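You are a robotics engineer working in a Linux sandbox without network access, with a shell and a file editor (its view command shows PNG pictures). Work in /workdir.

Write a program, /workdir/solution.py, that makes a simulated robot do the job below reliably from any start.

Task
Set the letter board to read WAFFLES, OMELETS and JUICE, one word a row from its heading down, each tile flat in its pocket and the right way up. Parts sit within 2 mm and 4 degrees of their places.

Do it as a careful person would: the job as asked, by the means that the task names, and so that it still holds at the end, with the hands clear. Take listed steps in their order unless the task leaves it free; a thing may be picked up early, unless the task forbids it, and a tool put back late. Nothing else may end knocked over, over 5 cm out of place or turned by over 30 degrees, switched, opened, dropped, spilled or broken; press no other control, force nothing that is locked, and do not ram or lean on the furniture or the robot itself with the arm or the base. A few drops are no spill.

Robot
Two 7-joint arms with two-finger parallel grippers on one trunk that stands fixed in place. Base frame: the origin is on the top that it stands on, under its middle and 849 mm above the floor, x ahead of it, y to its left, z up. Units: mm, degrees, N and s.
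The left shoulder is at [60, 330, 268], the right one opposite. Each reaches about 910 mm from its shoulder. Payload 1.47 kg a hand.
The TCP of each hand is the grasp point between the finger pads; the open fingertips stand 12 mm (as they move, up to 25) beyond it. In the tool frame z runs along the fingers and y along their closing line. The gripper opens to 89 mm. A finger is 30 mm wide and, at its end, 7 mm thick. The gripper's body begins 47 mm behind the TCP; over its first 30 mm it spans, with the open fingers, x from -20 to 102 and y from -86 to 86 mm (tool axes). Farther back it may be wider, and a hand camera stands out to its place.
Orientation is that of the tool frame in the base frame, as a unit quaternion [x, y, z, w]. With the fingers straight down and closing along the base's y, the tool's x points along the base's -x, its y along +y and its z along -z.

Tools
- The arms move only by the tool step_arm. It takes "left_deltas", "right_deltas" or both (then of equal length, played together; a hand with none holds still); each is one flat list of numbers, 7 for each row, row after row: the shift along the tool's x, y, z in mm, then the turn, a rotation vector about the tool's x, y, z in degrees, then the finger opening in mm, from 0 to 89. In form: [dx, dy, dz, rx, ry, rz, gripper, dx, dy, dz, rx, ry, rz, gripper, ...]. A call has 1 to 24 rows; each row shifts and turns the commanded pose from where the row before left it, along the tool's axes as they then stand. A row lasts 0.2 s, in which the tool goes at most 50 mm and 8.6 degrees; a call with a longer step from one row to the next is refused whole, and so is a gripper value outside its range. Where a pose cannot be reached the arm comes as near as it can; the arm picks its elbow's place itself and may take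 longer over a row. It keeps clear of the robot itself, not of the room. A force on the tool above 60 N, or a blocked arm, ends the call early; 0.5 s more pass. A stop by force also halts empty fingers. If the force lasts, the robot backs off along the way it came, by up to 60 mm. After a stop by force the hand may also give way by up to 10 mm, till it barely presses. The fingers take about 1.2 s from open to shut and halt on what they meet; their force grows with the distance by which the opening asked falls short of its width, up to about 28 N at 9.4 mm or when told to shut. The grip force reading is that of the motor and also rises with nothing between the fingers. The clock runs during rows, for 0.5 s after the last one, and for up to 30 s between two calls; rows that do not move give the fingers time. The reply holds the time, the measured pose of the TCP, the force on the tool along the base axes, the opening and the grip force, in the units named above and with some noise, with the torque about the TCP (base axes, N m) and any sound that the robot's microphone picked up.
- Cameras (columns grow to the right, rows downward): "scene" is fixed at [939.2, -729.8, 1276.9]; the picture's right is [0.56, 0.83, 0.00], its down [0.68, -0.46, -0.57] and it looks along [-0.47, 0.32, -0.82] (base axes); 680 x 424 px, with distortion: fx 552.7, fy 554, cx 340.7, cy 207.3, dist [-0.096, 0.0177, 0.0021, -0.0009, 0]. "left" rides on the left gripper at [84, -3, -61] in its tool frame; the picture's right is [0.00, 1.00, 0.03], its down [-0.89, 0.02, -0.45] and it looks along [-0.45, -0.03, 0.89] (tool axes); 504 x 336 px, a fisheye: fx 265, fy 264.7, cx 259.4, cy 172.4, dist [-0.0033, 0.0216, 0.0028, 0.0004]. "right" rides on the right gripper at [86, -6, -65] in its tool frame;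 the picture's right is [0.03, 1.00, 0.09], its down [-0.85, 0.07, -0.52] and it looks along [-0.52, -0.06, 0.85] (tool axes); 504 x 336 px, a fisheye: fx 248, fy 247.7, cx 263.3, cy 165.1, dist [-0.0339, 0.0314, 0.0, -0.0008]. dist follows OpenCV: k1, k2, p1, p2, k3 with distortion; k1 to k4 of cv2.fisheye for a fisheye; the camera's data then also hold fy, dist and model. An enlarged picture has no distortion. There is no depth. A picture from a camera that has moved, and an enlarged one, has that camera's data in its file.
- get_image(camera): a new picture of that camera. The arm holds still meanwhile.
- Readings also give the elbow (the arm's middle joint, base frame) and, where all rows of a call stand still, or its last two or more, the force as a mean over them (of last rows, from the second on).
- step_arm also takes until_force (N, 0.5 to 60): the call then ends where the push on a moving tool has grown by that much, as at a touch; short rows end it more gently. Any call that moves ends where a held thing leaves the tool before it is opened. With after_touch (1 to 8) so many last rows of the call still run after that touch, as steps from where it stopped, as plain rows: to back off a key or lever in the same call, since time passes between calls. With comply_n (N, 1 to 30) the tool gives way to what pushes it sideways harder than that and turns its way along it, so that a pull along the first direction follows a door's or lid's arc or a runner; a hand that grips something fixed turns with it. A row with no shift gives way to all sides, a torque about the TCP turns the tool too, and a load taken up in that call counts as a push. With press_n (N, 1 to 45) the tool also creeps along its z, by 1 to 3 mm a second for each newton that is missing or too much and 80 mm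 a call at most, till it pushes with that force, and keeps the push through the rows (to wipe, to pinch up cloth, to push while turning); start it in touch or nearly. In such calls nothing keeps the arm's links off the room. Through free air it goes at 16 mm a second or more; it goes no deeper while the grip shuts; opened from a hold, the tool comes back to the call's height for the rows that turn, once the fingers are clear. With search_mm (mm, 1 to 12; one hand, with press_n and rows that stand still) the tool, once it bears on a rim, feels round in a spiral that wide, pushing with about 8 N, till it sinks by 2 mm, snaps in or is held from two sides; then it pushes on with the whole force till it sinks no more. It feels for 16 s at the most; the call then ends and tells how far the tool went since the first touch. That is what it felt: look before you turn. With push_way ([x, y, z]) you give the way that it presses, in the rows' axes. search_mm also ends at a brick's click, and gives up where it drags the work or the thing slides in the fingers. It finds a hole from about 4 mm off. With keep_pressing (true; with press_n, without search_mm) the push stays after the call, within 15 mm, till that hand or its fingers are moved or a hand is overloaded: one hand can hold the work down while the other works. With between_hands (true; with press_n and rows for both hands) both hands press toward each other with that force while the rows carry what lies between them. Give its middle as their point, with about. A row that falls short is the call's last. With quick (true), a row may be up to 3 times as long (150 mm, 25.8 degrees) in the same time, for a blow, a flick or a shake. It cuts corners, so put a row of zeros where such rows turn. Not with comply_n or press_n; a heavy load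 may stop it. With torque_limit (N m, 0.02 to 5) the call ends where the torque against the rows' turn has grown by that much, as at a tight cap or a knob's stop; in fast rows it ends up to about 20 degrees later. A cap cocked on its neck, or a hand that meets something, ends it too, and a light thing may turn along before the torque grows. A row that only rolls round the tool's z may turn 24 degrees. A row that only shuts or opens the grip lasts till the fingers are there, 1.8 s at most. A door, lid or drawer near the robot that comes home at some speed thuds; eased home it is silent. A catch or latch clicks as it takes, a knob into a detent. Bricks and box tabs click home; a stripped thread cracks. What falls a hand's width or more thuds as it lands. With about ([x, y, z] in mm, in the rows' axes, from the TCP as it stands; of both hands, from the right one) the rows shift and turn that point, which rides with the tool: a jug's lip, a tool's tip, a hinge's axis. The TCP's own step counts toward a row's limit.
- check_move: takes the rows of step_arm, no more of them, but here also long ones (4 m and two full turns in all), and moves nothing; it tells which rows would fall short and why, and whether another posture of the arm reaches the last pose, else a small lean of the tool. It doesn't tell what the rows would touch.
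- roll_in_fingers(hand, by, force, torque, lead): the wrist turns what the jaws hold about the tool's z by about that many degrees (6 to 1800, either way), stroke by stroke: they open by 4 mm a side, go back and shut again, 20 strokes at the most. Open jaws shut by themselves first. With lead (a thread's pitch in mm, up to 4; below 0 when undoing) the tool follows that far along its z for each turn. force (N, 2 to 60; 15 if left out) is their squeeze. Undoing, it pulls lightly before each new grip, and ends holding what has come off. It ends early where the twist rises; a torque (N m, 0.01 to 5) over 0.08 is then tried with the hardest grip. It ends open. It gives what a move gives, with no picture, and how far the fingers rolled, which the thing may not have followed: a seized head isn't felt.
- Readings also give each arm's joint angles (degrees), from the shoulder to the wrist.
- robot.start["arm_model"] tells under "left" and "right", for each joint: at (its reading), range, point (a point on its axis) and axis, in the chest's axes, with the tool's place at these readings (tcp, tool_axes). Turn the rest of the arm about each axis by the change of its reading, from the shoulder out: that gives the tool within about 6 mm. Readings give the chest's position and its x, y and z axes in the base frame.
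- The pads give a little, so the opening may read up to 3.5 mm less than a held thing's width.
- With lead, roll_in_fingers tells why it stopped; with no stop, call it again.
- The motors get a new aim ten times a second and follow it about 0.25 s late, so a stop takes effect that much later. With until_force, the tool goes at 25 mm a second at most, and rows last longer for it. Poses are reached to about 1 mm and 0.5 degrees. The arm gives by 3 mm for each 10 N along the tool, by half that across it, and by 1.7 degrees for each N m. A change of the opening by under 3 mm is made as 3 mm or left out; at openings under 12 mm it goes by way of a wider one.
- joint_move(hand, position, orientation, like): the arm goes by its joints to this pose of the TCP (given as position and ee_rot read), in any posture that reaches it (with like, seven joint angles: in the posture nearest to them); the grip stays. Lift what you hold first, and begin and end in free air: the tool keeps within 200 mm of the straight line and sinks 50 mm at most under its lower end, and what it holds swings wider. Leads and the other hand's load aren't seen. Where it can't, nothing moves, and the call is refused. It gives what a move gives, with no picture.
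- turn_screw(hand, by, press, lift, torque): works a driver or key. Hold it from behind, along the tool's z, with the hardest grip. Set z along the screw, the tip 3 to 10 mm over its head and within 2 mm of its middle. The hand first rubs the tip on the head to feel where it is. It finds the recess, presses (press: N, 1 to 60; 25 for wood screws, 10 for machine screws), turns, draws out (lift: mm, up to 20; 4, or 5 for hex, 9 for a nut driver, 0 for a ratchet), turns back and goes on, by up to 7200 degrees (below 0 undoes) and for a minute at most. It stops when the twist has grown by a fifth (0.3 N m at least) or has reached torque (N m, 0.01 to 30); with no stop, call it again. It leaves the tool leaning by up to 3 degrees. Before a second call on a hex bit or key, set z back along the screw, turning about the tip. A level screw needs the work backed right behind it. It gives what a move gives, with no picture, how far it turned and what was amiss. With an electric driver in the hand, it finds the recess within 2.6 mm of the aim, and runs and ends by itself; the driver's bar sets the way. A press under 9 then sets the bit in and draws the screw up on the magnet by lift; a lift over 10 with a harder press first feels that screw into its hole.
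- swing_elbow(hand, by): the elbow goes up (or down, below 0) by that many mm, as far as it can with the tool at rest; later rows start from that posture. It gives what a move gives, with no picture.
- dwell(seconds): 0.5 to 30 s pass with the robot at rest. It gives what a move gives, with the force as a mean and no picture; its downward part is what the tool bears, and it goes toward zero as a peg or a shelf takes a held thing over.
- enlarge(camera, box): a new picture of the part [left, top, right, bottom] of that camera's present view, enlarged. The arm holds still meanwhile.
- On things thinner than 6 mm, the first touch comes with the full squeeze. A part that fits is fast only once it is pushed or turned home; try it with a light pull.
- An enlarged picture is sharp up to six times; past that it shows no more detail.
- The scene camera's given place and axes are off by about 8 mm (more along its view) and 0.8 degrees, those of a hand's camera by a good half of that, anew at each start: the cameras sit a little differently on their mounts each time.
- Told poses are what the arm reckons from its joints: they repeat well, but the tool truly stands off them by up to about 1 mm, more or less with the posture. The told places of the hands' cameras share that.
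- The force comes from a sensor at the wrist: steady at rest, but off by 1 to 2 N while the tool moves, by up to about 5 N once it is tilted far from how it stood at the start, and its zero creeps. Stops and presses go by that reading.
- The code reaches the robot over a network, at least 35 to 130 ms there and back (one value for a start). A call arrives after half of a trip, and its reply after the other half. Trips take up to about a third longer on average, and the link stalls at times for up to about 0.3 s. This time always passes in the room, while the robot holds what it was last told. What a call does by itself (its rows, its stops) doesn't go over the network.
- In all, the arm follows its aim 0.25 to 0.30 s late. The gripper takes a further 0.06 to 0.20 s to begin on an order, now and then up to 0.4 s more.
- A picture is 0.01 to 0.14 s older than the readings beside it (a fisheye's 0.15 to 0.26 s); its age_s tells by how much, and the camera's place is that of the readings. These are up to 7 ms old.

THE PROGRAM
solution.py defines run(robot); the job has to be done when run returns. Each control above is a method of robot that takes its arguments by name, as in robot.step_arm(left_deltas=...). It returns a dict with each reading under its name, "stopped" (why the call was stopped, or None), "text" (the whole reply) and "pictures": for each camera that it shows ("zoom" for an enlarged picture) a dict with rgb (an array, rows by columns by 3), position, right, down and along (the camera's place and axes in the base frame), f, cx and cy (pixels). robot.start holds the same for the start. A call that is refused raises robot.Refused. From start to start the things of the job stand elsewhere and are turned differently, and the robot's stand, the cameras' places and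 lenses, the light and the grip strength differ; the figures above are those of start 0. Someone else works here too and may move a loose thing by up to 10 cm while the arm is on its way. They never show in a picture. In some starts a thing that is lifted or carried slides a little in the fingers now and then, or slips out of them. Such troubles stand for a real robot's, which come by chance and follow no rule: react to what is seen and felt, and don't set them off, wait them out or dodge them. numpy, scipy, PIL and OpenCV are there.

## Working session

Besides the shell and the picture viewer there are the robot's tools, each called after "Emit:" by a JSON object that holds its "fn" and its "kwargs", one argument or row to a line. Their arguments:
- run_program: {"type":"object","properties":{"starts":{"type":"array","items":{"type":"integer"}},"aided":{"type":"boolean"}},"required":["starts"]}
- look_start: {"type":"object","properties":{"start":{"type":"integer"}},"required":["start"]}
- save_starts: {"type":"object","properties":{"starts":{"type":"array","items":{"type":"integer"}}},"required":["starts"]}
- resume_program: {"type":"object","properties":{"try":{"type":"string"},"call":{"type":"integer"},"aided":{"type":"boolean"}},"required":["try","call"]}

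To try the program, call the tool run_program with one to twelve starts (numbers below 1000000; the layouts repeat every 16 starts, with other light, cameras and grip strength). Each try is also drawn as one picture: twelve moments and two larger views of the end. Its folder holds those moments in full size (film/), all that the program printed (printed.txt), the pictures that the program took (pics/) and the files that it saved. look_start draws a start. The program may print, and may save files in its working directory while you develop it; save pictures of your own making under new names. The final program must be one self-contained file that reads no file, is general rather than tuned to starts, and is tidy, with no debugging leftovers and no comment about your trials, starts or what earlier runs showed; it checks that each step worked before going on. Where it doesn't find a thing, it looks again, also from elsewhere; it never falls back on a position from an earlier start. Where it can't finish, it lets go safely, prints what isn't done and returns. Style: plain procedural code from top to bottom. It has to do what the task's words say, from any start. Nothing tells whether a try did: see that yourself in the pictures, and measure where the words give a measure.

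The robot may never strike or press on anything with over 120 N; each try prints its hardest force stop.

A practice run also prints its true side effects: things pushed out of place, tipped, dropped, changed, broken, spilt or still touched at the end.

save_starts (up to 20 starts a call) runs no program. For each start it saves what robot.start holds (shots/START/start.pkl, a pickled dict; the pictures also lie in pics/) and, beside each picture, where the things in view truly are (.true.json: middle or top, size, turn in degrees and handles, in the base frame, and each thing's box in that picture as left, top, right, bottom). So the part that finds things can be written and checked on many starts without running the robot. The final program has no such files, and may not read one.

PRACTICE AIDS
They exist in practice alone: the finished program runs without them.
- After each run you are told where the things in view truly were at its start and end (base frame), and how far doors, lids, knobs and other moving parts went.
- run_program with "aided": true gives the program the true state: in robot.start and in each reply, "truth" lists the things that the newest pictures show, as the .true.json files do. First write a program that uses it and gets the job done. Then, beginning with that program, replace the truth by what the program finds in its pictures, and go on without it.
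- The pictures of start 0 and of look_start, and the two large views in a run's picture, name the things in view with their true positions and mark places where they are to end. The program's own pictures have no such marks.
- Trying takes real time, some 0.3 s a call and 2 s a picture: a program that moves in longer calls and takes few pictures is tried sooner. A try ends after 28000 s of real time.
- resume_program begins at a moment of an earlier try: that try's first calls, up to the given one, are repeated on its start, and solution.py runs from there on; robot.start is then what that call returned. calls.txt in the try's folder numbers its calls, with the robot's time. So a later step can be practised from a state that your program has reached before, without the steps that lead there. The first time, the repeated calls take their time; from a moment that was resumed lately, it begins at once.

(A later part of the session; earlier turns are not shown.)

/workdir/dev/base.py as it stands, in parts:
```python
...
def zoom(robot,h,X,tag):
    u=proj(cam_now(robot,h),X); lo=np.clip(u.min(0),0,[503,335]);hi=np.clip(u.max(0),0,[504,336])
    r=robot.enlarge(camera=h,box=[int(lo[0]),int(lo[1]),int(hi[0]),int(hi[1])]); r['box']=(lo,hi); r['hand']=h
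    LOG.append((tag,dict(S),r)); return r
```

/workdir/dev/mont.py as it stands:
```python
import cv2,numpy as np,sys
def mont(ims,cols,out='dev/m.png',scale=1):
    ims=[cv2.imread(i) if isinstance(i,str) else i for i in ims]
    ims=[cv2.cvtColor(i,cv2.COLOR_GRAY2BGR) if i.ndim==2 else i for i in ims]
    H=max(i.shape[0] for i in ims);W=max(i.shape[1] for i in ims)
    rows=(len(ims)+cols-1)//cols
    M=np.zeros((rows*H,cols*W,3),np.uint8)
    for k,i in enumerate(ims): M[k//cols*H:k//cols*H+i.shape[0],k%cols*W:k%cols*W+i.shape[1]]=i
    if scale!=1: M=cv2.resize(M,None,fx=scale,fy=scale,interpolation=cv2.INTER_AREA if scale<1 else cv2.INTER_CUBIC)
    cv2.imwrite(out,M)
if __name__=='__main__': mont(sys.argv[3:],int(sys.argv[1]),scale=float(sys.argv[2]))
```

View /tmp/m.png

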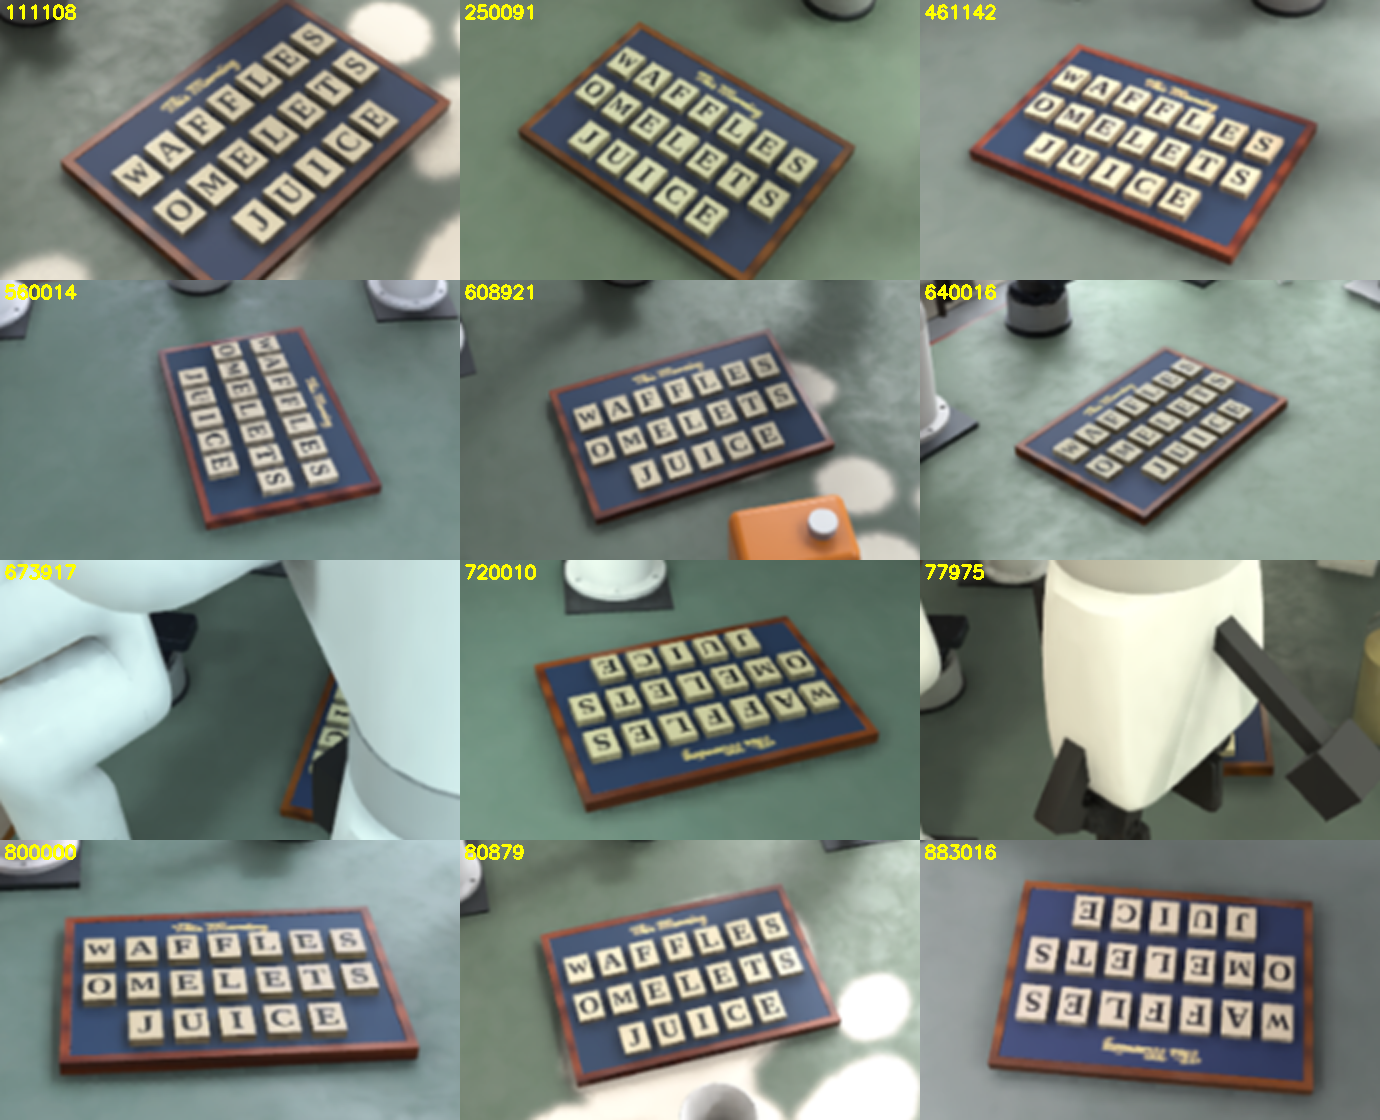

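```bash
cd /workdir && cat dev/drops.py dev/droppics.py dev/ends.py; for d in runs/027_*; do echo "== $d"; cat $d/printed.txt | tail -8; done
```

```text
import sys,glob,re
for d in sorted(glob.glob(f'/workdir/runs/{sys.argv[1]}_start*')):
    C=[l.split() for l in open(d+'/calls.txt')]; C=[c for c in C if len(c)==4]
    s=''.join({'step_arm':'s','enlarge':'E','check_move':'c','get_image':'G','joint_move':'j','swing_elbow':'w'}[c[3]] for c in C)
    known=re.findall(r'\[(\d+)s/\d+\] DROPPED',open(d+'/printed.txt').read())
    out=[]
    for m in re.finditer(r'(?<![EG])E{1,2}([^EG]+)E{6}',s):
        gap=m.group(1); picked='sss' in gap[:gap.rfind('c')]
        out.append(f"{'DROP' if picked else 'seek'}@{float(C[m.end()-6][1]):.0f}:{m.group(0)[:-6][:26]}")
    print(d[14:],'logged',known,out)
import sys,glob; sys.path.insert(0,'/workdir/dev')
from mont import mont
import cv2
A=[];B=[]
for a in sys.argv[1:]:
    n,t=a.split('@'); d='/workdir/runs/'+n; t=float(t)
    calls=[l.split() for l in open(d+'/calls.txt') if 'enlarge' in l]
    files=sorted(glob.glob(d+'/pics/*zoom.png'),key=lambda f:int(f.split('/')[-1].split('_')[0]))
    i=next(i for i,c in enumerate(calls) if float(c[1])>t-0.6)
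    im=cv2.imread(files[i-1]); cv2.putText(im,a[9:],(6,36),0,1.2,(0,255,255),3); A.append(im); B.append(cv2.imread(files[i+1]))
mont(A+B,len(A),'/tmp/m.png',.45)
import sys,glob,cv2,re,numpy as np
sys.path.insert(0,'/workdir/dev')
from mont import mont
ims=[]
for d in sorted(glob.glob(f'/workdir/runs/{sys.argv[1]}_start*')):
    im=cv2.imread(sorted(glob.glob(d+'/film/*.png'))[-1]); f=im.astype(int)
    blue=((f[...,0]>f[...,1]+12)&(f[...,0]>f[...,2]+12)&(f[...,0]<150)).astype(np.float32)
    cream=((f[...,2]>140)&(f[...,1]>130)&(f[...,2]>f[...,0]+12)).astype(np.float32)
    s=cv2.blur(cv2.blur(blue,(15,15))*cv2.blur(cream,(15,15)),(121,71)); y,x=np.unravel_index(s.argmax(),s.shape)
    c=cv2.resize(cv2.getRectSubPix(im,(230,140),(float(x),float(y))),None,fx=2,fy=2,interpolation=cv2.INTER_CUBIC)
    cv2.putText(c,d.split('start')[1],(4,18),0,.6,(0,255,255),2); ims.append(c)
mont(ims,3,'/tmp/m.png',1)
== runs/027_start111108
The board reads WAFFLES, OMELETS, JUICE
== runs/027_start250091
The board reads WAFFLES, OMELETS, JUICE
== runs/027_start461142
The board reads WAFFLES, OMELETS, JUICE
== runs/027_start560014
The board reads WAFFLES, OMELETS, JUICE
== runs/027_start608921
The board reads WAFFLES, OMELETS, JUICE
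== runs/027_start640016
The board reads WAFFLES, OMELETS, JUICE
== runs/027_start673917
The board reads WAFFLES, OMELETS, JUICE
== runs/027_start720010
The board reads WAFFLES, OMELETS, JUICE
== runs/027_start77975
The board reads WAFFLES, OMELETS, JUICE
== runs/027_start800000
The board reads WAFFLES, OMELETS, JUICE
== runs/027_start80879
The board reads WAFFLES, OMELETS, JUICE
== runs/027_start883016
The board reads WAFFLES, OMELETS, JUICE
```

```bash
cd /workdir && cat > /tmp/last.py <<'EOF'
import sys,glob,cv2
sys.path.insert(0,'/workdir/dev')
from mont import mont
ims=[]
k=int(sys.argv[1])
for n in sys.argv[2:]:
    d='/workdir/runs/027_start'+n
    files=sorted(glob.glob(d+'/pics/*zoom.png'),key=lambda f:int(f.split('/')[-1].split('_')[0]))
    for f in files[-k:]:
        im=cv2.imread(f); print(f,im.shape); cv2.putText(im,n,(6,36),0,1.2,(0,255,255),3); ims.append(im)
mont(ims,k,'/tmp/m.png',.7)
EOF
python /tmp/last.py 2 461142 673917 77975; ls runs/027_start461142 runs/027_start461142/film
```

```text
/workdir/runs/027_start461142/pics/808_zoom.png (504, 504, 3)
/workdir/runs/027_start461142/pics/812_zoom.png (504, 504, 3)
/workdir/runs/027_start673917/pics/786_zoom.png (504, 504, 3)
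/workdir/runs/027_start673917/pics/790_zoom.png (504, 504, 3)
/workdir/runs/027_start77975/pics/892_zoom.png (504, 504, 3)
/workdir/runs/027_start77975/pics/896_zoom.png (504, 504, 3)
runs/027_start461142:
calls.txt
film
film.png
pics
printed.txt
solution.py

runs/027_start461142/film:
00_0s.png
01_36s.png
02_61s.png
03_100s.png
04_163s.png
05_234s.png
06_296s.png
07_410s.png
08_571s.png
09_752s.png
10_837s.png
11_974s.png
```

View /tmp/m.png

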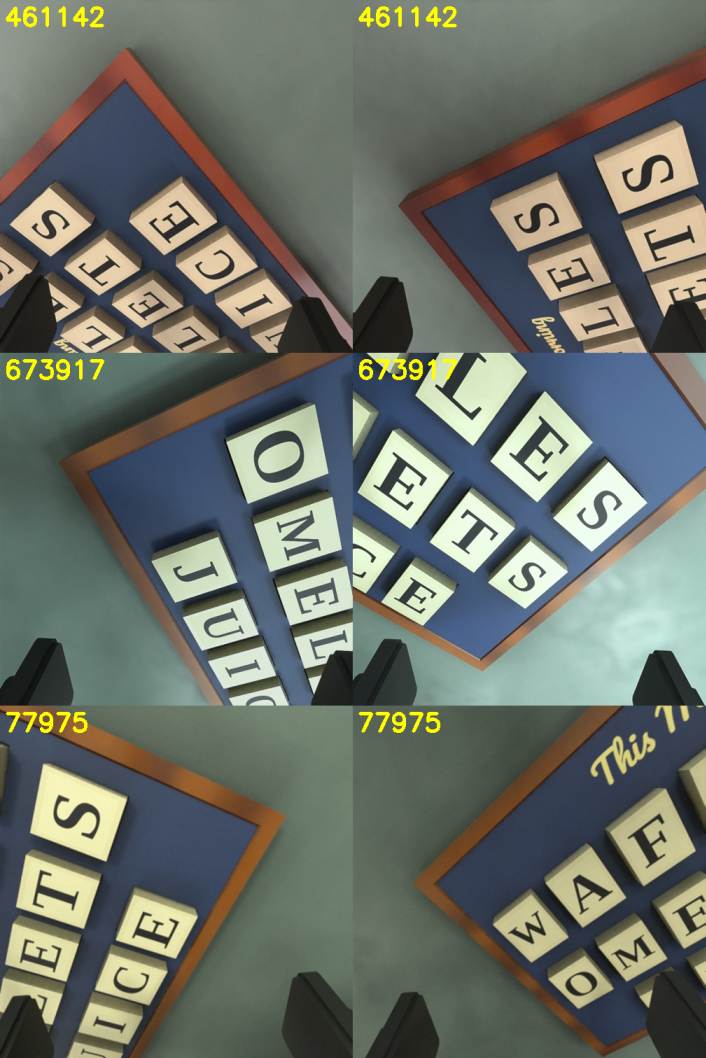

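```bash
cd /workdir && sed -i "s/mont(ims,k,'\/tmp\/m.png',.7)/mont(ims,5,'\/tmp\/m.png',.6)/" /tmp/last.py && python /tmp/last.py 10 461142 673917 77975 >/dev/null
```

```text
(no output)
```

View /tmp/m.png

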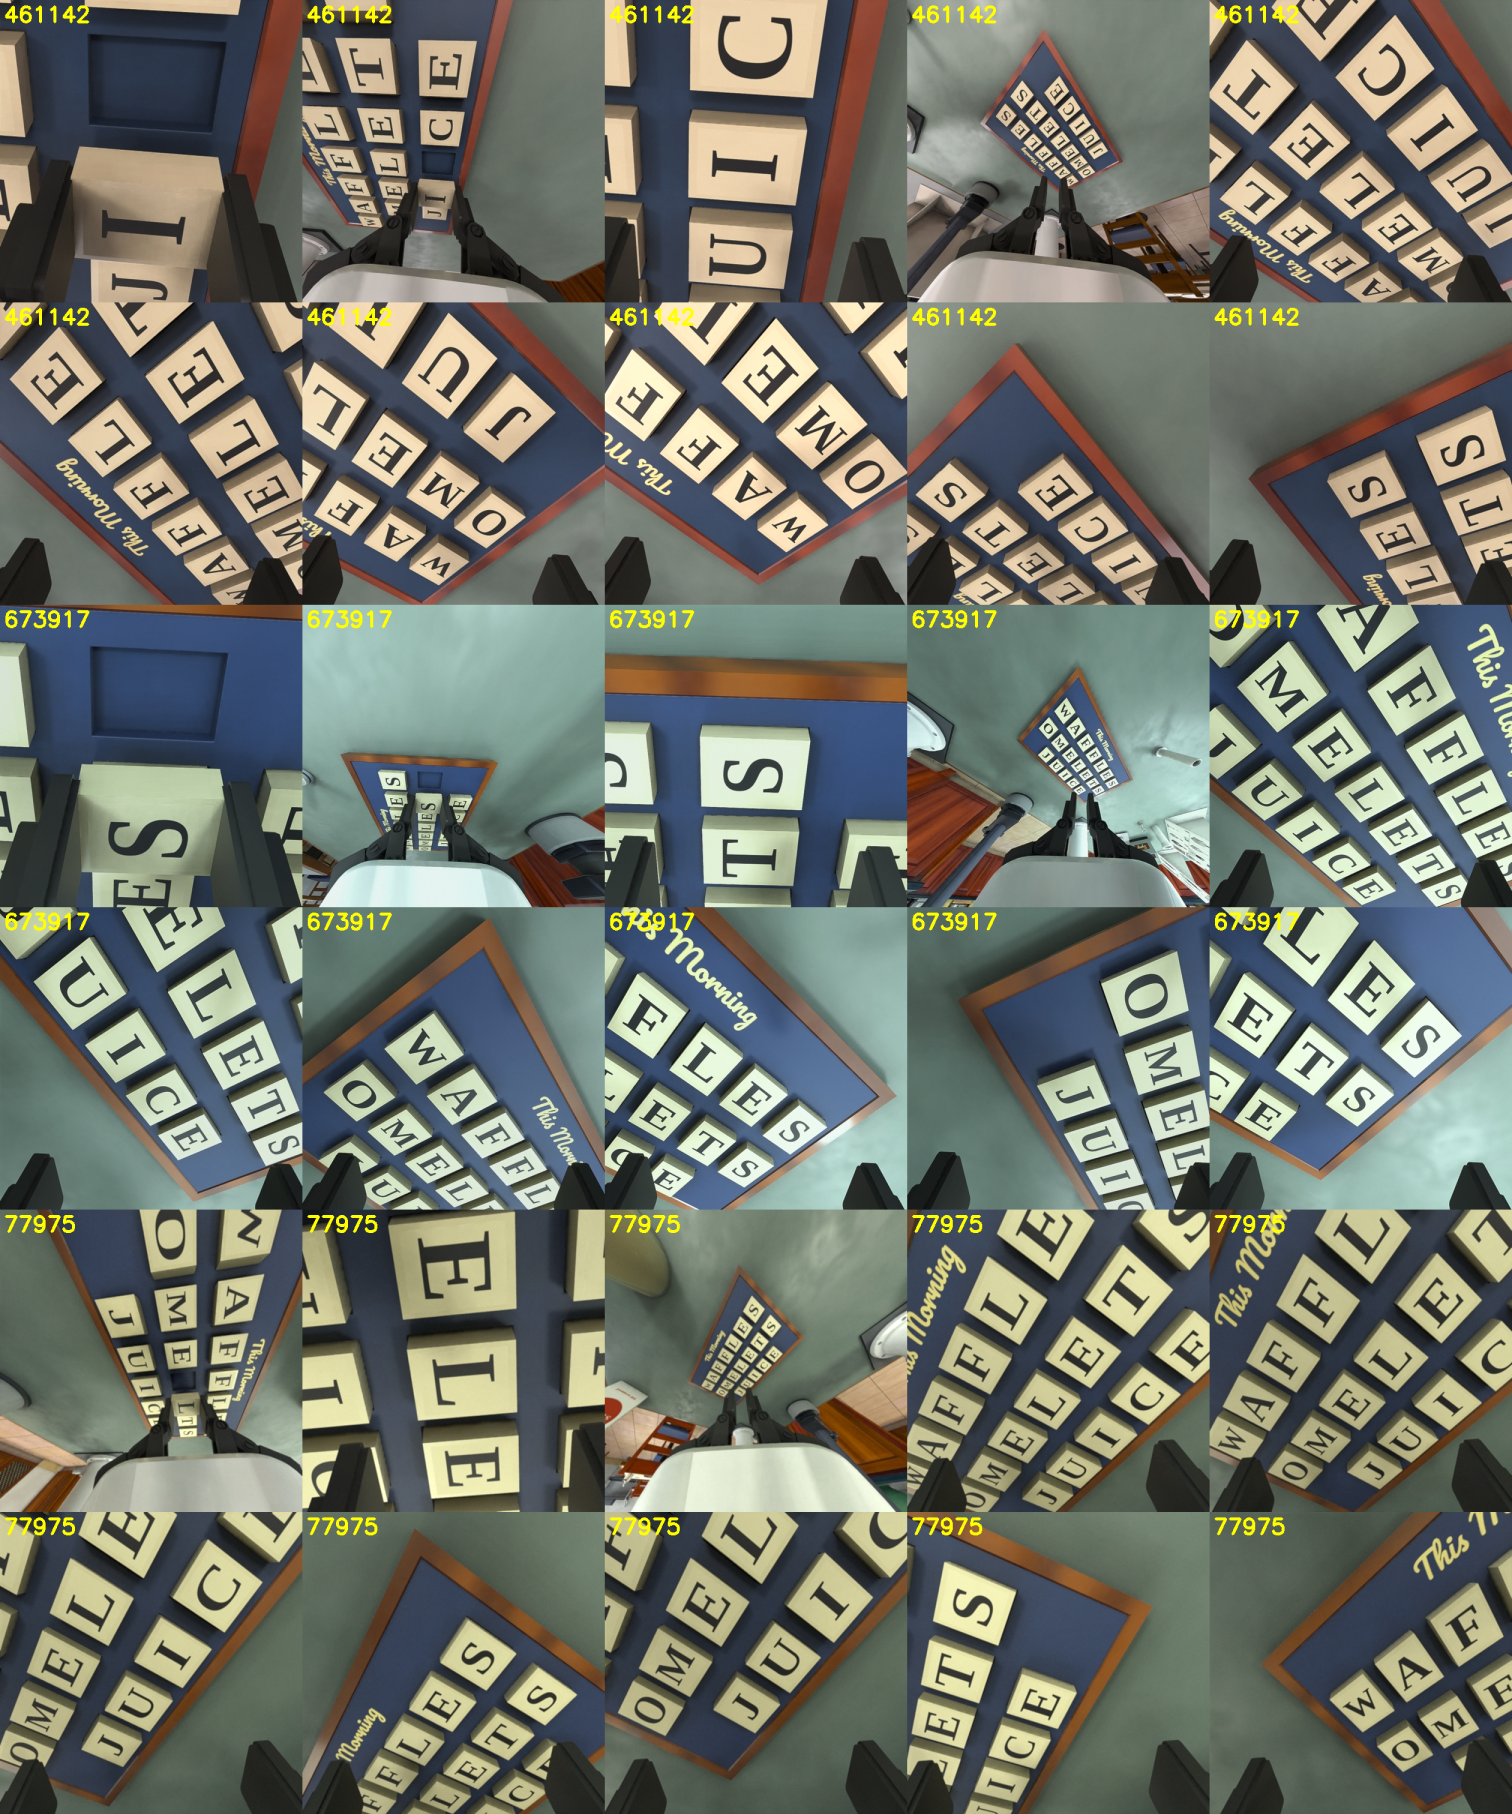

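```bash
cd /workdir && python dev/droppics.py 027_start720010@686 027_start720010@855 027_start250091@596 027_start560014@210 027_start608921@400 027_start673917@344 027_start77975@205 027_start80879@628
python - <<'EOF'
import glob
for d in sorted(glob.glob('/workdir/runs/027_start*')):
    C=[l.split() for l in open(d+'/calls.txt')]; C=[c for c in C if len(c)==4]
    s=''.join({'step_arm':'s','enlarge':'E','check_move':'c','get_image':'G','joint_move':'j','swing_elbow':'w'}[c[3]] for c in C)
    print(d[-12:], {k:s.count(k) for k in 'sEcGjw'}, C[-1][1])
    if d.endswith(('77975','80879','720010')): print(s)
EOF
```

```text
_start111108 {'s': 457, 'E': 171, 'c': 107, 'G': 12, 'j': 12, 'w': 3} 1017.9
_start250091 {'s': 417, 'E': 178, 'c': 99, 'G': 12, 'j': 8, 'w': 5} 894.9
_start461142 {'s': 464, 'E': 172, 'c': 99, 'G': 12, 'j': 10, 'w': 7} 973.7
_start560014 {'s': 466, 'E': 176, 'c': 97, 'G': 12, 'j': 6, 'w': 5} 960.5
_start608921 {'s': 444, 'E': 179, 'c': 95, 'G': 12, 'j': 10, 'w': 3} 1041.7
_start640016 {'s': 417, 'E': 171, 'c': 85, 'G': 12, 'j': 6, 'w': 2} 873.5
_start673917 {'s': 449, 'E': 177, 'c': 90, 'G': 12, 'j': 10, 'w': 5} 990.7
_start720010 {'s': 443, 'E': 174, 'c': 87, 'G': 12, 'j': 6, 'w': 7} 917.0
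ssjjcssGEEEEEEcssGEEEEEEcssGEEEEEEcssGEEEEEEcssGEEEEEEcssGEEEEEEjcssGEEEEEEcssGEEEEEEcssGEEEEEEcssGEEEEEEcssGEEEEEEcssGEEEEEEjcsssEsEsEsEsEsEsssEcssssscssEcssssscssEEsssssssEcssEcssssscssEEsssssEcssEcssssscsssEEsssssssEcssEcssssscssEEsssssEcssEcssssscssEEssssssssssssssEcssEcssssscssEEssssssssEcssEcssssscssEEsssssssssssEwcssEcssssscssEEsssssssEcssEcssssscsssEEsssssssssssssssEcssEcssssscsssEEssssssssssEwcssEcssssscssEEsssssssssssEcssEcssssscsssEEsssssssEwcsssjcssEcssssscssEEsssssssssssssEcssEcssssscssEEssssssssssEcssEcssssscssEEsssssssEwcssEcssssscsssEEEEEEcssEcssssscssEEsssssssssssssssEcssEcssssscsssEEsssssssssEwcsssEcssssscsssEEsssssEwcssEcssssscssssscssEcssssscscsssEEEEEEwcssEcssssscssEEsssssssssEcsssEcssEcssEcssEcsssj
7_start77975 {'s': 489, 'E': 186, 'c': 138, 'G': 12, 'j': 13, 'w': 6} 1142.6
ssjjcssGEEEEEEcssGEEEEEEcssGEEEEEEcssGEEEEEEcssGEEEEEEcssGEEEEEEjcssGEEEEEEcssGEEEEEEcssGEEEEEEcssGEEEEEEcssGEEEEEEcssGEEEEEEcsssEsEsEsEsEsEssssEcsssjcsssEsEsEsEsEsEsssEcssssscssEcssssssEcccssEEEEEEwcssEcssssscsssEEsssssssEcssEcssssscsssEEsssssEcssEcssssscssEEsssssssssssEcssEcssssscssEEsssssssEcssEcssssscssEEsssssssssssssEwcsssjcssEcssssscssEEsssssssEcssEcssssscssEEsssssEcsssjcssEcssssscsssEEssssssssssEcssEcssssscssEEsssssEwcssEcssssscsssEEsssssssssssEwcsssjcssEcssssscssEEsssssssssssEcssEcssssscssEEsssssssEcsssjcssEcssssscssEEsssssssEwcsssjcssEcssssscssEEsssssssssssssssssEcssEcssssscssEEsssssEcssEcssssscssEEssssssssEcssEcssssscsssEEssssssEwcssEcccssjcccccccccccccccccccccsssEssssEcsssEccssssssEcssjcccccsssEcsssjcccccccssEssscssssscssEcssssscssEEsssssssssEcssEcssssscsssssscssEcssssscssssEEsssssssEcsssEcssEcssEcssEcssEcssEcssEcssEcsssj
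_start800000 {'s': 407, 'E': 171, 'c': 85, 'G': 12, 'j': 6, 'w': 3} 897.1
7_start80879 {'s': 510, 'E': 192, 'c': 154, 'G': 12, 'j': 16, 'w': 12} 1134.1
ssjjcssGEEEEEEcssGEEEEEEcssGEEEEEEcssGEEEEEEcssGEEEEEEcssGEEEEEEjcssGEEEEEEcssGEEEEEEcssGEEEEEEcssGEEEEEEcssGEEEEEEcssGEEEEEEjcsssEsEsEsEsEsEsssEcsssjcsssEsEsEsEsEsEsssEcssssswcsssjcssEcssssscssEEssssssssssssssEwcsssjcssEcssssscssEEsssssssssssEcssEcssssscsssEEsssssssEcssEcssssscsssEEsssssssssssssEwcsssjcssEcssssscsssEEsssssssssssEcssEcssssscssEEsssssssssssEcssEcssssscssEEssssssssEwcssEcssssscsssEEsssssssEwcsssjcssEcssssssEwcsssEcssssscssEEsssssssssssssEcccccsssEccccssssssEccccccccccccccccccccccccccccccccccccccccccsssEEEEEEcssEEEEEEjcssEEEEEEwcssEcssssscsssEEsssssssssEwcssEcssssscsssEEsssssssssEcccsssjcssEcssssscsssEEsssssssssssEwcssEcssssscsssEEsssssssEwcssEcssssscsssEEsssssssEcsssjcsssEcssssscsssEEsssssssssssssEcsssjcssEcssssscsssEEsssssssssssEcsssEcssssscsssEEsssssssssssEwcsssEcssssscssssEEsssssssEwcsssjcccccsssEcssssjcccssssscsssEEsssssssssssEcsssEcssEcssEcssEcssEcssEcssEcssEcsssj
_start883016 {'s': 447, 'E': 171, 'c': 87, 'G': 12, 'j': 9, 'w': 4} 1053.9
```

View /tmp/m.png

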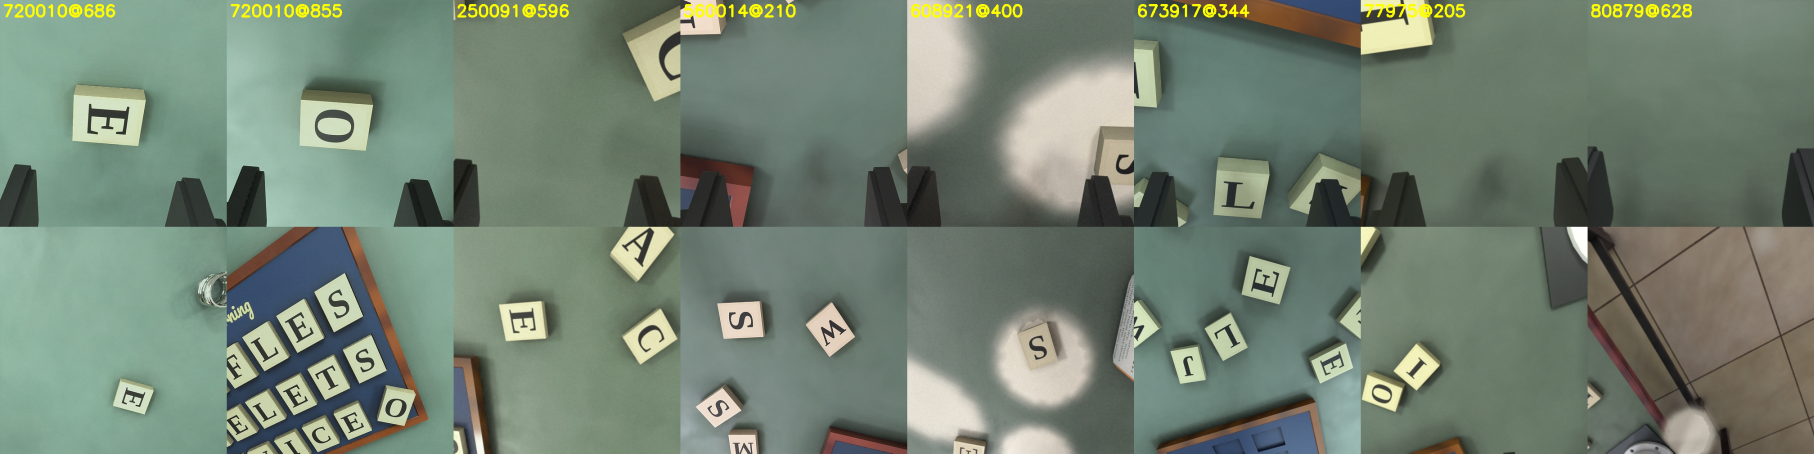

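```bash
cd /workdir && cat > /tmp/seq.py <<'EOF'
import sys,glob,cv2
sys.path.insert(0,'/workdir/dev')
from mont import mont
ims=[]
for a in sys.argv[1:]:
    n,t,k=a.split('@'); d='/workdir/runs/027_start'+n; t=float(t); k=int(k)
    calls=[l.split() for l in open(d+'/calls.txt') if 'enlarge' in l]
    files=sorted(glob.glob(d+'/pics/*zoom.png'),key=lambda f:int(f.split('/')[-1].split('_')[0]))
    i=next(i for i,c in enumerate(calls) if float(c[1])>t-0.6)
    for j in range(i-k,i-k+6):
        im=cv2.imread(files[j]); cv2.putText(im,f'{n} {calls[j][1]}s #{calls[j][0]}',(6,36),0,1.1,(0,255,255),3); ims.append(im)
mont(ims,6,'/tmp/m.png',.55)
EOF
python /tmp/seq.py 77975@205@4 80879@628@10 80879@628@4; grep -n "^def " solution.py | sed -n 40,120p; awk '$2>165 && $2<208' runs/027_start77975/calls.txt | tr '\n' ';'
```

```text
345:def rectangle(size):
349:def corners_of(pose, size):
353:def edge_pixels(view, eye, pose, scale, edges):
363:def edge_offsets(view, image, pixels, across, reach):
376:def fit_edges(layers, place_edges, spread, reaches):
409:def zoom_at(view, place):
415:def top_view(view, low, high, height, cell):
429:def pocket_frame(index, board):
435:def hidden(view, points, boxes):
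447:def tile_size(lie=FLAT):
451:def tile_points(lie=FLAT):
455:def tile_box(pose, lie=FLAT):
459:def finger_boxes(view):
465:def board_edges(view, board, scale, boxes):
480:def best_shift(view, board, scale, parts, span):
494:def fit_board(view, board, scale, span, spread, boxes=()):
515:def board_guesses(view, height):
534:def spot_board(view, height, known_scale=None):
550:def solve_mount(hand, fits, height, doubt):
587:def ink_at(letter, points):
594:def standard(values, mask=1.0):
601:def letter_patterns():
618:def ink_blots(view, height):
642:def letter_guesses(view, image, blot):
657:def fit_tile(view, image, letter, pose, spread):
680:def read_tiles(view, height):
696:def blank_guesses(view, image):
712:def fit_blank(view, image, lie, pose):
730:def read_blanks(view):
744:def flat_relief(height, cell):
748:def cells_of(relief, points):
753:def stamp(relief, points, height):
758:def depth_in(relief, points):
764:def disc(radius):
768:def ground_relief(without=None):
779:def judge_table(views, places, work):
812:def map_table(views, board):
843:def on_table(place):
847:def free_spots(ground, room):
862:def hand_points(opening, reach, stroke=0.0):
869:def points_at(stances, points):
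873:def robot_gap(points):
881:def hindrance(points, ground):
888:def wrist_of(stances):
892:def strain(hand, stances):
904:def routes(hand, goal, opening):
933:def follow(hand, route, opening):
940:def travel(hand, goal, opening=None):
949:def rise(hand):
959:def park(hand):
974:def elbow_lean(hand):
980:def mend_posture(hand):
990:def take_turn(hand):
1004:def distance_to(hand, place):
1008:def board_hand():
1012:def overhead(hand, place, height):
1019:def outlooks(near=None):
1036:def refit_board(view, span, spread):
1047:def sight_board(hand, around, span=0):
1053:def seek_board():
1065:def find_board():
1077:def feel(hand, place, yaw):
1089:def calibrate(hand):
1111:def calibrate_hands():
1126:def measure_thickness():
1143:def sits_in(tile, index):
1151:def forget(tiles):
1155:def notice(view, height):
1183:def open_pockets(letter):
1187:def missing_letters():
1193:def tiles_lacking():
1198:def notice_blanks(view):
1207:def seek_tiles():
1220:def look_at(hand, tile):
1236:def look_down_on(blank):
1255:def inspect(hand, index, size):
1265:def check_board():
1277:def survey():
1305:def new_grip(tool, span, play, cost, seats=False, upper=np.eye(4), lie=FLAT):
1312:def list_grips():
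1335:def turning_grips(lie):
170 175.6 s check_move;171 177.9 s step_arm;172 179.1 s step_arm;173 180.5 s step_arm;174 183.9 s step_arm;175 185.4 s step_arm;176 186.3 s check_move;177 188.5 s step_arm;178 189.7 s step_arm;179 189.8 s enlarge;180 190.0 s check_move;181 190.9 s step_arm;182 192.1 s step_arm;183 195.7 s step_arm;184 197.4 s step_arm;185 198.8 s step_arm;186 200.6 s step_arm;187 200.7 s enlarge;188 201.1 s check_move;189 201.2 s check_move;190 201.3 s check_move;191 203.5 s step_arm;192 204.7 s step_arm;193 204.8 s enlarge;194 204.9 s enlarge;195 205.0 s enlarge;196 205.1 s enlarge;197 205.2 s enlarge;198 205.3 s enlarge;
```

View /tmp/m.png

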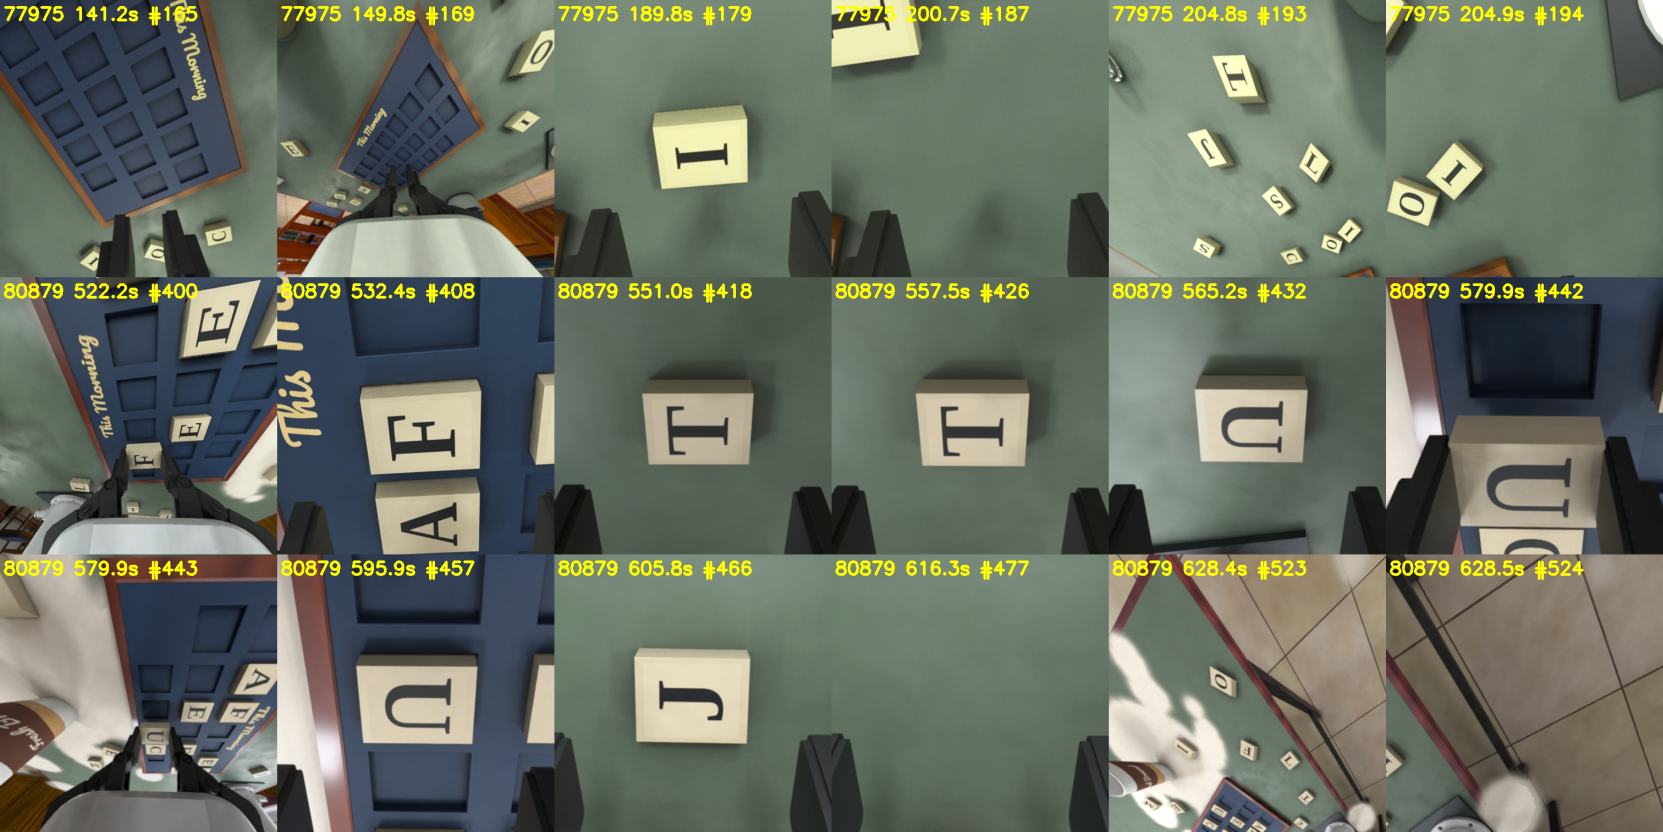

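```bash
cd /workdir && sed -n 1375,1641p solution.py; awk '$2>545 && $2<560' runs/027_start80879/calls.txt | tr '\n' ';'; echo; awk '$2>560 && $2<581' runs/027_start80879/calls.txt | tr '\n' ';'; echo; awk '$2>600 && $2<618' runs/027_start80879/calls.txt | tr '\n' ';'
```

```text
        if hand in job.calibrated:
            for row, index in enumerate(pockets, 1):
                onward[row, seats] = placing[index] + 3 * strain(hand, stance_of(hand, pockets[index] @ tools[seats]))
        way = stances - job.aim[hand]
        costs = taking + strain(hand, stances) + onward.min(axis=0) + 0.04 * (length(way[:, :3]) + length(way[:, 3:]))
        goals = [[None, *pockets][row] for row in onward.argmin(axis=0)]
        plans += [SimpleNamespace(tile=tile, hand=hand, grip=grip, stance=stance, cost=cost, pocket=goal)
                  for grip, stance, cost, goal in zip(grips, stances, costs, goals)]
    return plans


def next_tile(tiles):
    """The tile to deal with first: one that lies on something else, or else the one that is easiest to take."""
    def urgency(tile):
        ease = min(plan.cost for plan in rate_grips(tile, grips_for(tile)[:60]))
        perched = np.clip(tile.pose[2, 3] - job.table - job.thick - 4, 0, 20)
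        return ease - 30 * perched + 25 * job.tries[tile.letter] ** 2

    return min(tiles, key=urgency)


def backed_off(stance, height=55.0):
    """A stance on the line along which the hand goes down to a tile, and up again."""
    way = (0, 0, 8) - 3 * tool_turns(stance)[:, 2]
    return stance + np.append(way * height / way[2], [0, 0, 0])


def approach(tile, all_the_way):
    """Brings a hand over a tile, for the best grip that the arm can get to, or over. Returns that plan, or None."""
    plans = rate_grips(tile, grips_for(tile))
    for _ in range(70):
        plan = min(plans, key=lambda plan: plan.cost)
        hand, opening = plan.hand, plan.grip.opening
        take_turn(hand)
        for route in routes(hand, backed_off(plan.stance), opening)[::3]:
            if can_follow(hand, route + [plan.stance] * all_the_way, opening):
                if not follow(hand, route, opening):
                    return plan
                break
        for other in plans:
            other.cost += 20 * (other.hand == hand and length((other.stance - plan.stance)[3:]) < 1)
        plan.cost = np.inf
    job.setbacks.append(tile.pose)
    park(job.hand)
    return None


# ---------------------------------------------------------------- taking and placing a tile

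def holding():
    """Whether the fingers still hold their tile. A lost one will be sought where the hand is."""
    if job.load and job.reading[job.load.hand + "_gripper_width"] < job.load.grip.width - 6:
        job.missed_at, job.load = measured(job.load.hand)[:3, 3], None
    return job.load is not None


def aim_at(tile):
    """Looks at a tile closely and brings a hand over it. Returns the plan for taking it, or None."""
    if not tile.letter:
        tile = look_down_on(tile)
        return tile and approach(tile, all_the_way=True)
    first = approach(tile, all_the_way=False)
    tile = first and look_at(first.hand, tile)
    plan = tile and approach(tile, all_the_way=True)
    if plan and (plan.hand != first.hand or length(plan.stance - first.stance) > 20):
        plan.tile = look_at(plan.hand, tile)
        if not plan.tile or length(plan.tile.pose[:2, 3] - tile.pose[:2, 3]) > 2.5:
            plan = None
    if first and not plan:
        job.setbacks.append(tool_frame(first.stance))
    return plan


def pick_up(plan):
    """Grips the tile and lifts it, and tells whether it is in the fingers."""
    hand, grip = plan.hand, plan.grip
    if move(hand, plan.stance, stride=4, until_force=6):
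        move(hand, raised(job.aim[hand], 1.5))
    deep_enough = stance_now(hand)[2] < plan.stance[2] + 4.5
    if not deep_enough or abs(set_fingers(hand, grip.width - 10) - grip.width) > 4:
        job.setbacks.append(tool_frame(plan.stance))
        set_fingers(hand, grip.opening)
        move(hand, backed_off(plan.stance), stride=15, rests=2)
        if plan.tile.letter:
            look_at(hand, plan.tile)
        return False
    forget([plan.tile])
    job.load = SimpleNamespace(hand=hand, letter=plan.tile.letter, pose=grip.held, grip=grip)
    move(hand, backed_off(plan.stance, job.thick + 6), stride=8)
    return holding()


def measure_load(view):
    """Sees how the tile sits in the fingers, and tells whether that is still near enough to how it was taken."""
    expected = measured(job.load.hand) @ job.load.pose
    for tile in read_tiles(view, expected[2, 3]):
        if tile.letter in REVERSIBLE and abs(wrap(yaw_of(tile.pose) - yaw_of(expected))) > 90:
            tile = fit_tile(view, brightness(view), tile.letter, tile.pose @ flat_frame((0, 0, 0), 180), CLOSE_SPREAD)
        offset = np.linalg.inv(expected) @ tile.pose
        if tile.letter == job.load.letter and max(length(offset[:3, 3]), tilt_of(offset), abs(yaw_of(offset))) < 12:
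            job.load.pose = job.load.pose @ offset
            return True
    return False


def line_up(hand, target):
    """Brings the held tile exactly to a frame. Each move ends a little off, so the hand comes anew till it is right."""
    stance = stance_near(hand, target @ np.linalg.inv(job.load.pose))
    underside = frame(place=(0, 0, -job.thick))
    for attempt in range(8):
        aside = job.chance.choice([-1, 1], 6) * [2, 2, 0, 1, 0, 0]
        if move(hand, at_height(stance, job.aim[hand][2]) + aside) or move(hand, stance, stride=5, until_force=6):
            return False
        miss = corners_of(measured(hand) @ job.load.pose @ underside, TILE) - corners_of(target @ underside, TILE)
        if np.abs(miss @ target[:3, :2]).max() < 0.3 + 0.04 * attempt:
            break
    return True


def let_go(hand):
    set_fingers(hand, job.load.grip.opening)
    job.load = None
    move(hand, backed_off(job.aim[hand]), stride=15, rests=2)
    job.aim[hand] = stance_now(hand)


def sink_into(hand, pocket):
    """Lowers the lined-up tile, feeling round for the pocket if it lands on the rim. Tells whether it is in."""
    seat_height = (pocket @ np.linalg.inv(job.load.pose))[2, 3]
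    half_in = seat_height + 0.55 * POCKET_DEPTH * job.thick
    move(hand, at_height(job.aim[hand], seat_height - 3), stride=1.5, until_force=4)
    if holding() and half_in < stance_now(hand)[2] < half_in + 5:
        command("step_arm", **{hand + "_deltas": [0, 0, 0, 0, 0, 0, job.opening[hand]] * 2},
                press_n=5, search_mm=1.5, push_way=(-measured(hand)[2, :3]).tolist())
        job.aim[hand] = stance_now(hand)
    return holding() and stance_now(hand)[2] < half_in


def seat_tile(hand, index):
    """Sets the held tile into its pocket and lets go. Where it doesn't go in, it is measured and tried anew."""
    for _ in range(4):
        # The tile waits a little short of the pocket, so that the camera sees both.
        pocket = pocket_frame(index, job.board)
        hover = raised(stance_of(hand, pocket @ np.linalg.inv(job.load.pose)), job.thick + HEADROOM + 1)
        hover[:3] -= 25 * job.scale * flat_frame((0, 0, 0), hover[3])[:3, 0]
        if not (travel(hand, hover) and holding()):
            return
        held = measured(hand) @ job.load.pose
        view = close_up(hand, np.vstack([corners_of(pose, (58, 58)) for pose in (pocket, held)]))
        if not measure_load(view):
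            return
        if not sight_board(hand, pocket):
            job.board_moved = True
            return
        refit_board(view, 0, [1, 1, 0.3, 0.02, 0.02, 0.1])
        pocket = pocket_frame(index, job.board)
        if not (line_up(hand, pocket @ frame(place=(0, 0, (1 - POCKET_DEPTH) * job.thick + 2))) and holding()):
            return
        if sink_into(hand, pocket):
            let_go(hand)
            inspect(hand, index, 90)
        if not holding():
            return
        move(hand, at_height(job.aim[hand], hover[2]), stride=10)


def remoteness(hand, places):
    """How far the places lie outside the zone in front of the robot in which this arm moves freely."""
    return np.maximum(np.abs(distance_to(hand, places) - 440) - 150, 0) + np.maximum(170 - places[..., 0], 0)


def put_down(hand):
    """Lays the held tile on a bare spot where it is easy to take, or else on what is beneath it."""
    ground, now, load = ground_relief(), job.aim[hand], job.load
    for room in (60, 45, 32):
        spots = free_spots(ground, room)
        if len(spots) > 20:
            break
    poses = np.array([flat_frame(spot + (0, 0, tile_size(load.grip.lie)[2]), yaw)
                      for spot in spots[:500] for yaw in np.arange(0, 360, 40) + job.chance.uniform(0, 40)])
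    if len(poses):
        stances = stance_of(hand, poses @ np.linalg.inv(load.pose))
        costs = (hindrance(points_at(raised(stances, 3), hand_points(load.grip.opening, finger_reach(0))), ground)
                 + strain(hand, stances) + 0.1 * (length((stances - now)[:, :3]) + length((stances - now)[:, 3:]))
                 + remoteness(board_hand(), poses[:, :3, 3]) + 0.5 * remoteness(hand, wrist_of(stances)))
        for choice in np.argsort(costs)[:200:10]:
            if not holding() or travel(hand, backed_off(stances[choice], job.thick + 6)):
                break
    if holding():
        over_table = carried(measured(hand) @ load.pose, tile_points(load.grip.lie))[:, 2].min() - job.table
        move(hand, raised(job.aim[hand], -over_table - 5), stride=3, until_force=4)
    if holding():
        pose = measured(hand) @ load.pose
        job.tiles.append(SimpleNamespace(letter=load.letter, pose=flat_frame(pose[:3, 3], yaw_of(pose)),
                                         lie=load.grip.lie, trust=0))
        let_go(hand)


# ---------------------------------------------------------------- the job

def begin(robot):
    job.robot, job.reading, job.chance = robot, dict(robot.start), np.random.default_rng(0)
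    job.shoulder = {hand: np.add(robot.start["chest position"], robot.start["arm_model"][hand]["point"][0])
                    for hand in SIDE}
    job.aim = {hand: stance_now(hand) for hand in SIDE}
    job.opening = {hand: WIDE for hand in SIDE}
    job.lens = {hand: as_view(hand, robot.start["pictures"][hand]) for hand in SIDE}
    job.bracket = {hand: np.linalg.inv(measured(hand)) @ job.lens[hand].told for hand in SIDE}
    job.mount = {hand: np.eye(4) for hand in SIDE}
    job.hand, job.calibrated, job.load = "left", [], None
    job.tiles, job.seated, job.setbacks, job.tries = [], set(), [], collections.Counter()
    # Until the survey has measured them: a board of the usual size somewhere ahead, and tall things everywhere.
    job.scale, job.thick, job.table = 1.0, 14.0, -5.0
    job.board, job.board_moved = frame(place=(400, 0, job.table + PANEL_HEIGHT * job.thick)), False
    job.missed_at = job.board[:3, 3]
    job.obstacles, job.spots = flat_relief(TALLEST, 4.0), np.zeros((0, 3))


def handle(tile):
    """Takes a tile into its pocket if that can be done at once, or else turns it over or lays it somewhere better."""
    seated = len(job.seated)
    mend_posture(job.hand)
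    plan = aim_at(tile)
    if plan and pick_up(plan) and plan.pocket is not None:
        seat_tile(plan.hand, plan.pocket)
    if holding():
        put_down(job.load.hand)
    job.tries[tile.letter] = 0 if len(job.seated) > seated else job.tries[tile.letter] + 1


def set_tiles():
    """Does whatever is most needed next, till the board is finished and checked or nothing helps."""
    job.grips, not_found, fruitless = list_grips(), 0, 0
    for _ in range(6 * len(POCKETS)):
        if job.board_moved:
            find_board()
        job.tiles = [tile for tile in job.tiles if open_pockets(tile.letter) or not tile.letter and missing_letters()]
        if len(job.seated) == len(POCKETS):
            if check_board():
                return
        elif tiles_lacking() > not_found or not job.tiles:
            seek_tiles()
            not_found = tiles_lacking()
            fruitless += not_found > 0
            if fruitless > 4:
                raise RuntimeError(f"no tile is to be seen for {missing_letters()}")
        else:
            handle(next_tile(job.tiles))
    raise RuntimeError("too many tries failed")


def run(robot):
    begin(robot)
    try:
        for hand in SIDE:
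            rise(hand)
        for hand in sorted(SIDE, key=lambda hand: -SIDE[hand] * job.aim[hand][1]):
            park(hand)
        survey()
        set_tiles()
        print("The board reads", ", ".join(WORDS))
    except (RuntimeError, ValueError, robot.Refused) as trouble:
        empty = " ".join(letter for index, (letter, _, _) in enumerate(POCKETS) if index not in job.seated)
        print(f"Not finished, as {trouble}. Letters not set: {empty}")
    if holding():
        put_down(job.load.hand)
    park(job.hand)
414 545.2 s joint_move;415 545.5 s check_move;416 547.8 s step_arm;417 551.0 s step_arm;418 551.0 s enlarge;419 551.3 s check_move;420 552.0 s step_arm;421 553.2 s step_arm;422 554.4 s step_arm;423 555.4 s step_arm;424 556.3 s step_arm;425 557.5 s step_arm;426 557.5 s enlarge;427 558.6 s swing_elbow;428 559.0 s check_move;
430 564.0 s step_arm;431 565.2 s step_arm;432 565.2 s enlarge;433 565.4 s check_move;434 566.1 s step_arm;435 567.3 s step_arm;436 570.9 s step_arm;437 572.5 s step_arm;438 573.8 s step_arm;439 574.1 s check_move;440 578.6 s step_arm;441 579.8 s step_arm;442 579.9 s enlarge;443 579.9 s enlarge;
463 600.8 s step_arm;464 604.6 s step_arm;465 605.8 s step_arm;466 605.8 s enlarge;467 606.0 s check_move;468 606.2 s check_move;469 606.2 s check_move;470 606.3 s check_move;471 607.0 s step_arm;472 608.2 s step_arm;473 611.8 s step_arm;474 613.1 s step_arm;475 614.5 s step_arm;476 616.3 s step_arm;477 616.3 s enlarge;478 616.7 s check_move;479 616.7 s check_move;480 616.7 s check_move;481 616.8 s check_move;482 616.8 s check_move;483 616.9 s check_move;484 617.1 s check_move;485 617.2 s check_move;486 617.2 s check_move;487 617.2 s check_move;488 617.3 s check_move;489 617.3 s check_move;490 617.6 s check_move;491 617.6 s check_move;492 617.6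 s check_move;493 617.7 s check_move;494 617.7 s check_move;495 617.8 s check_move;
```

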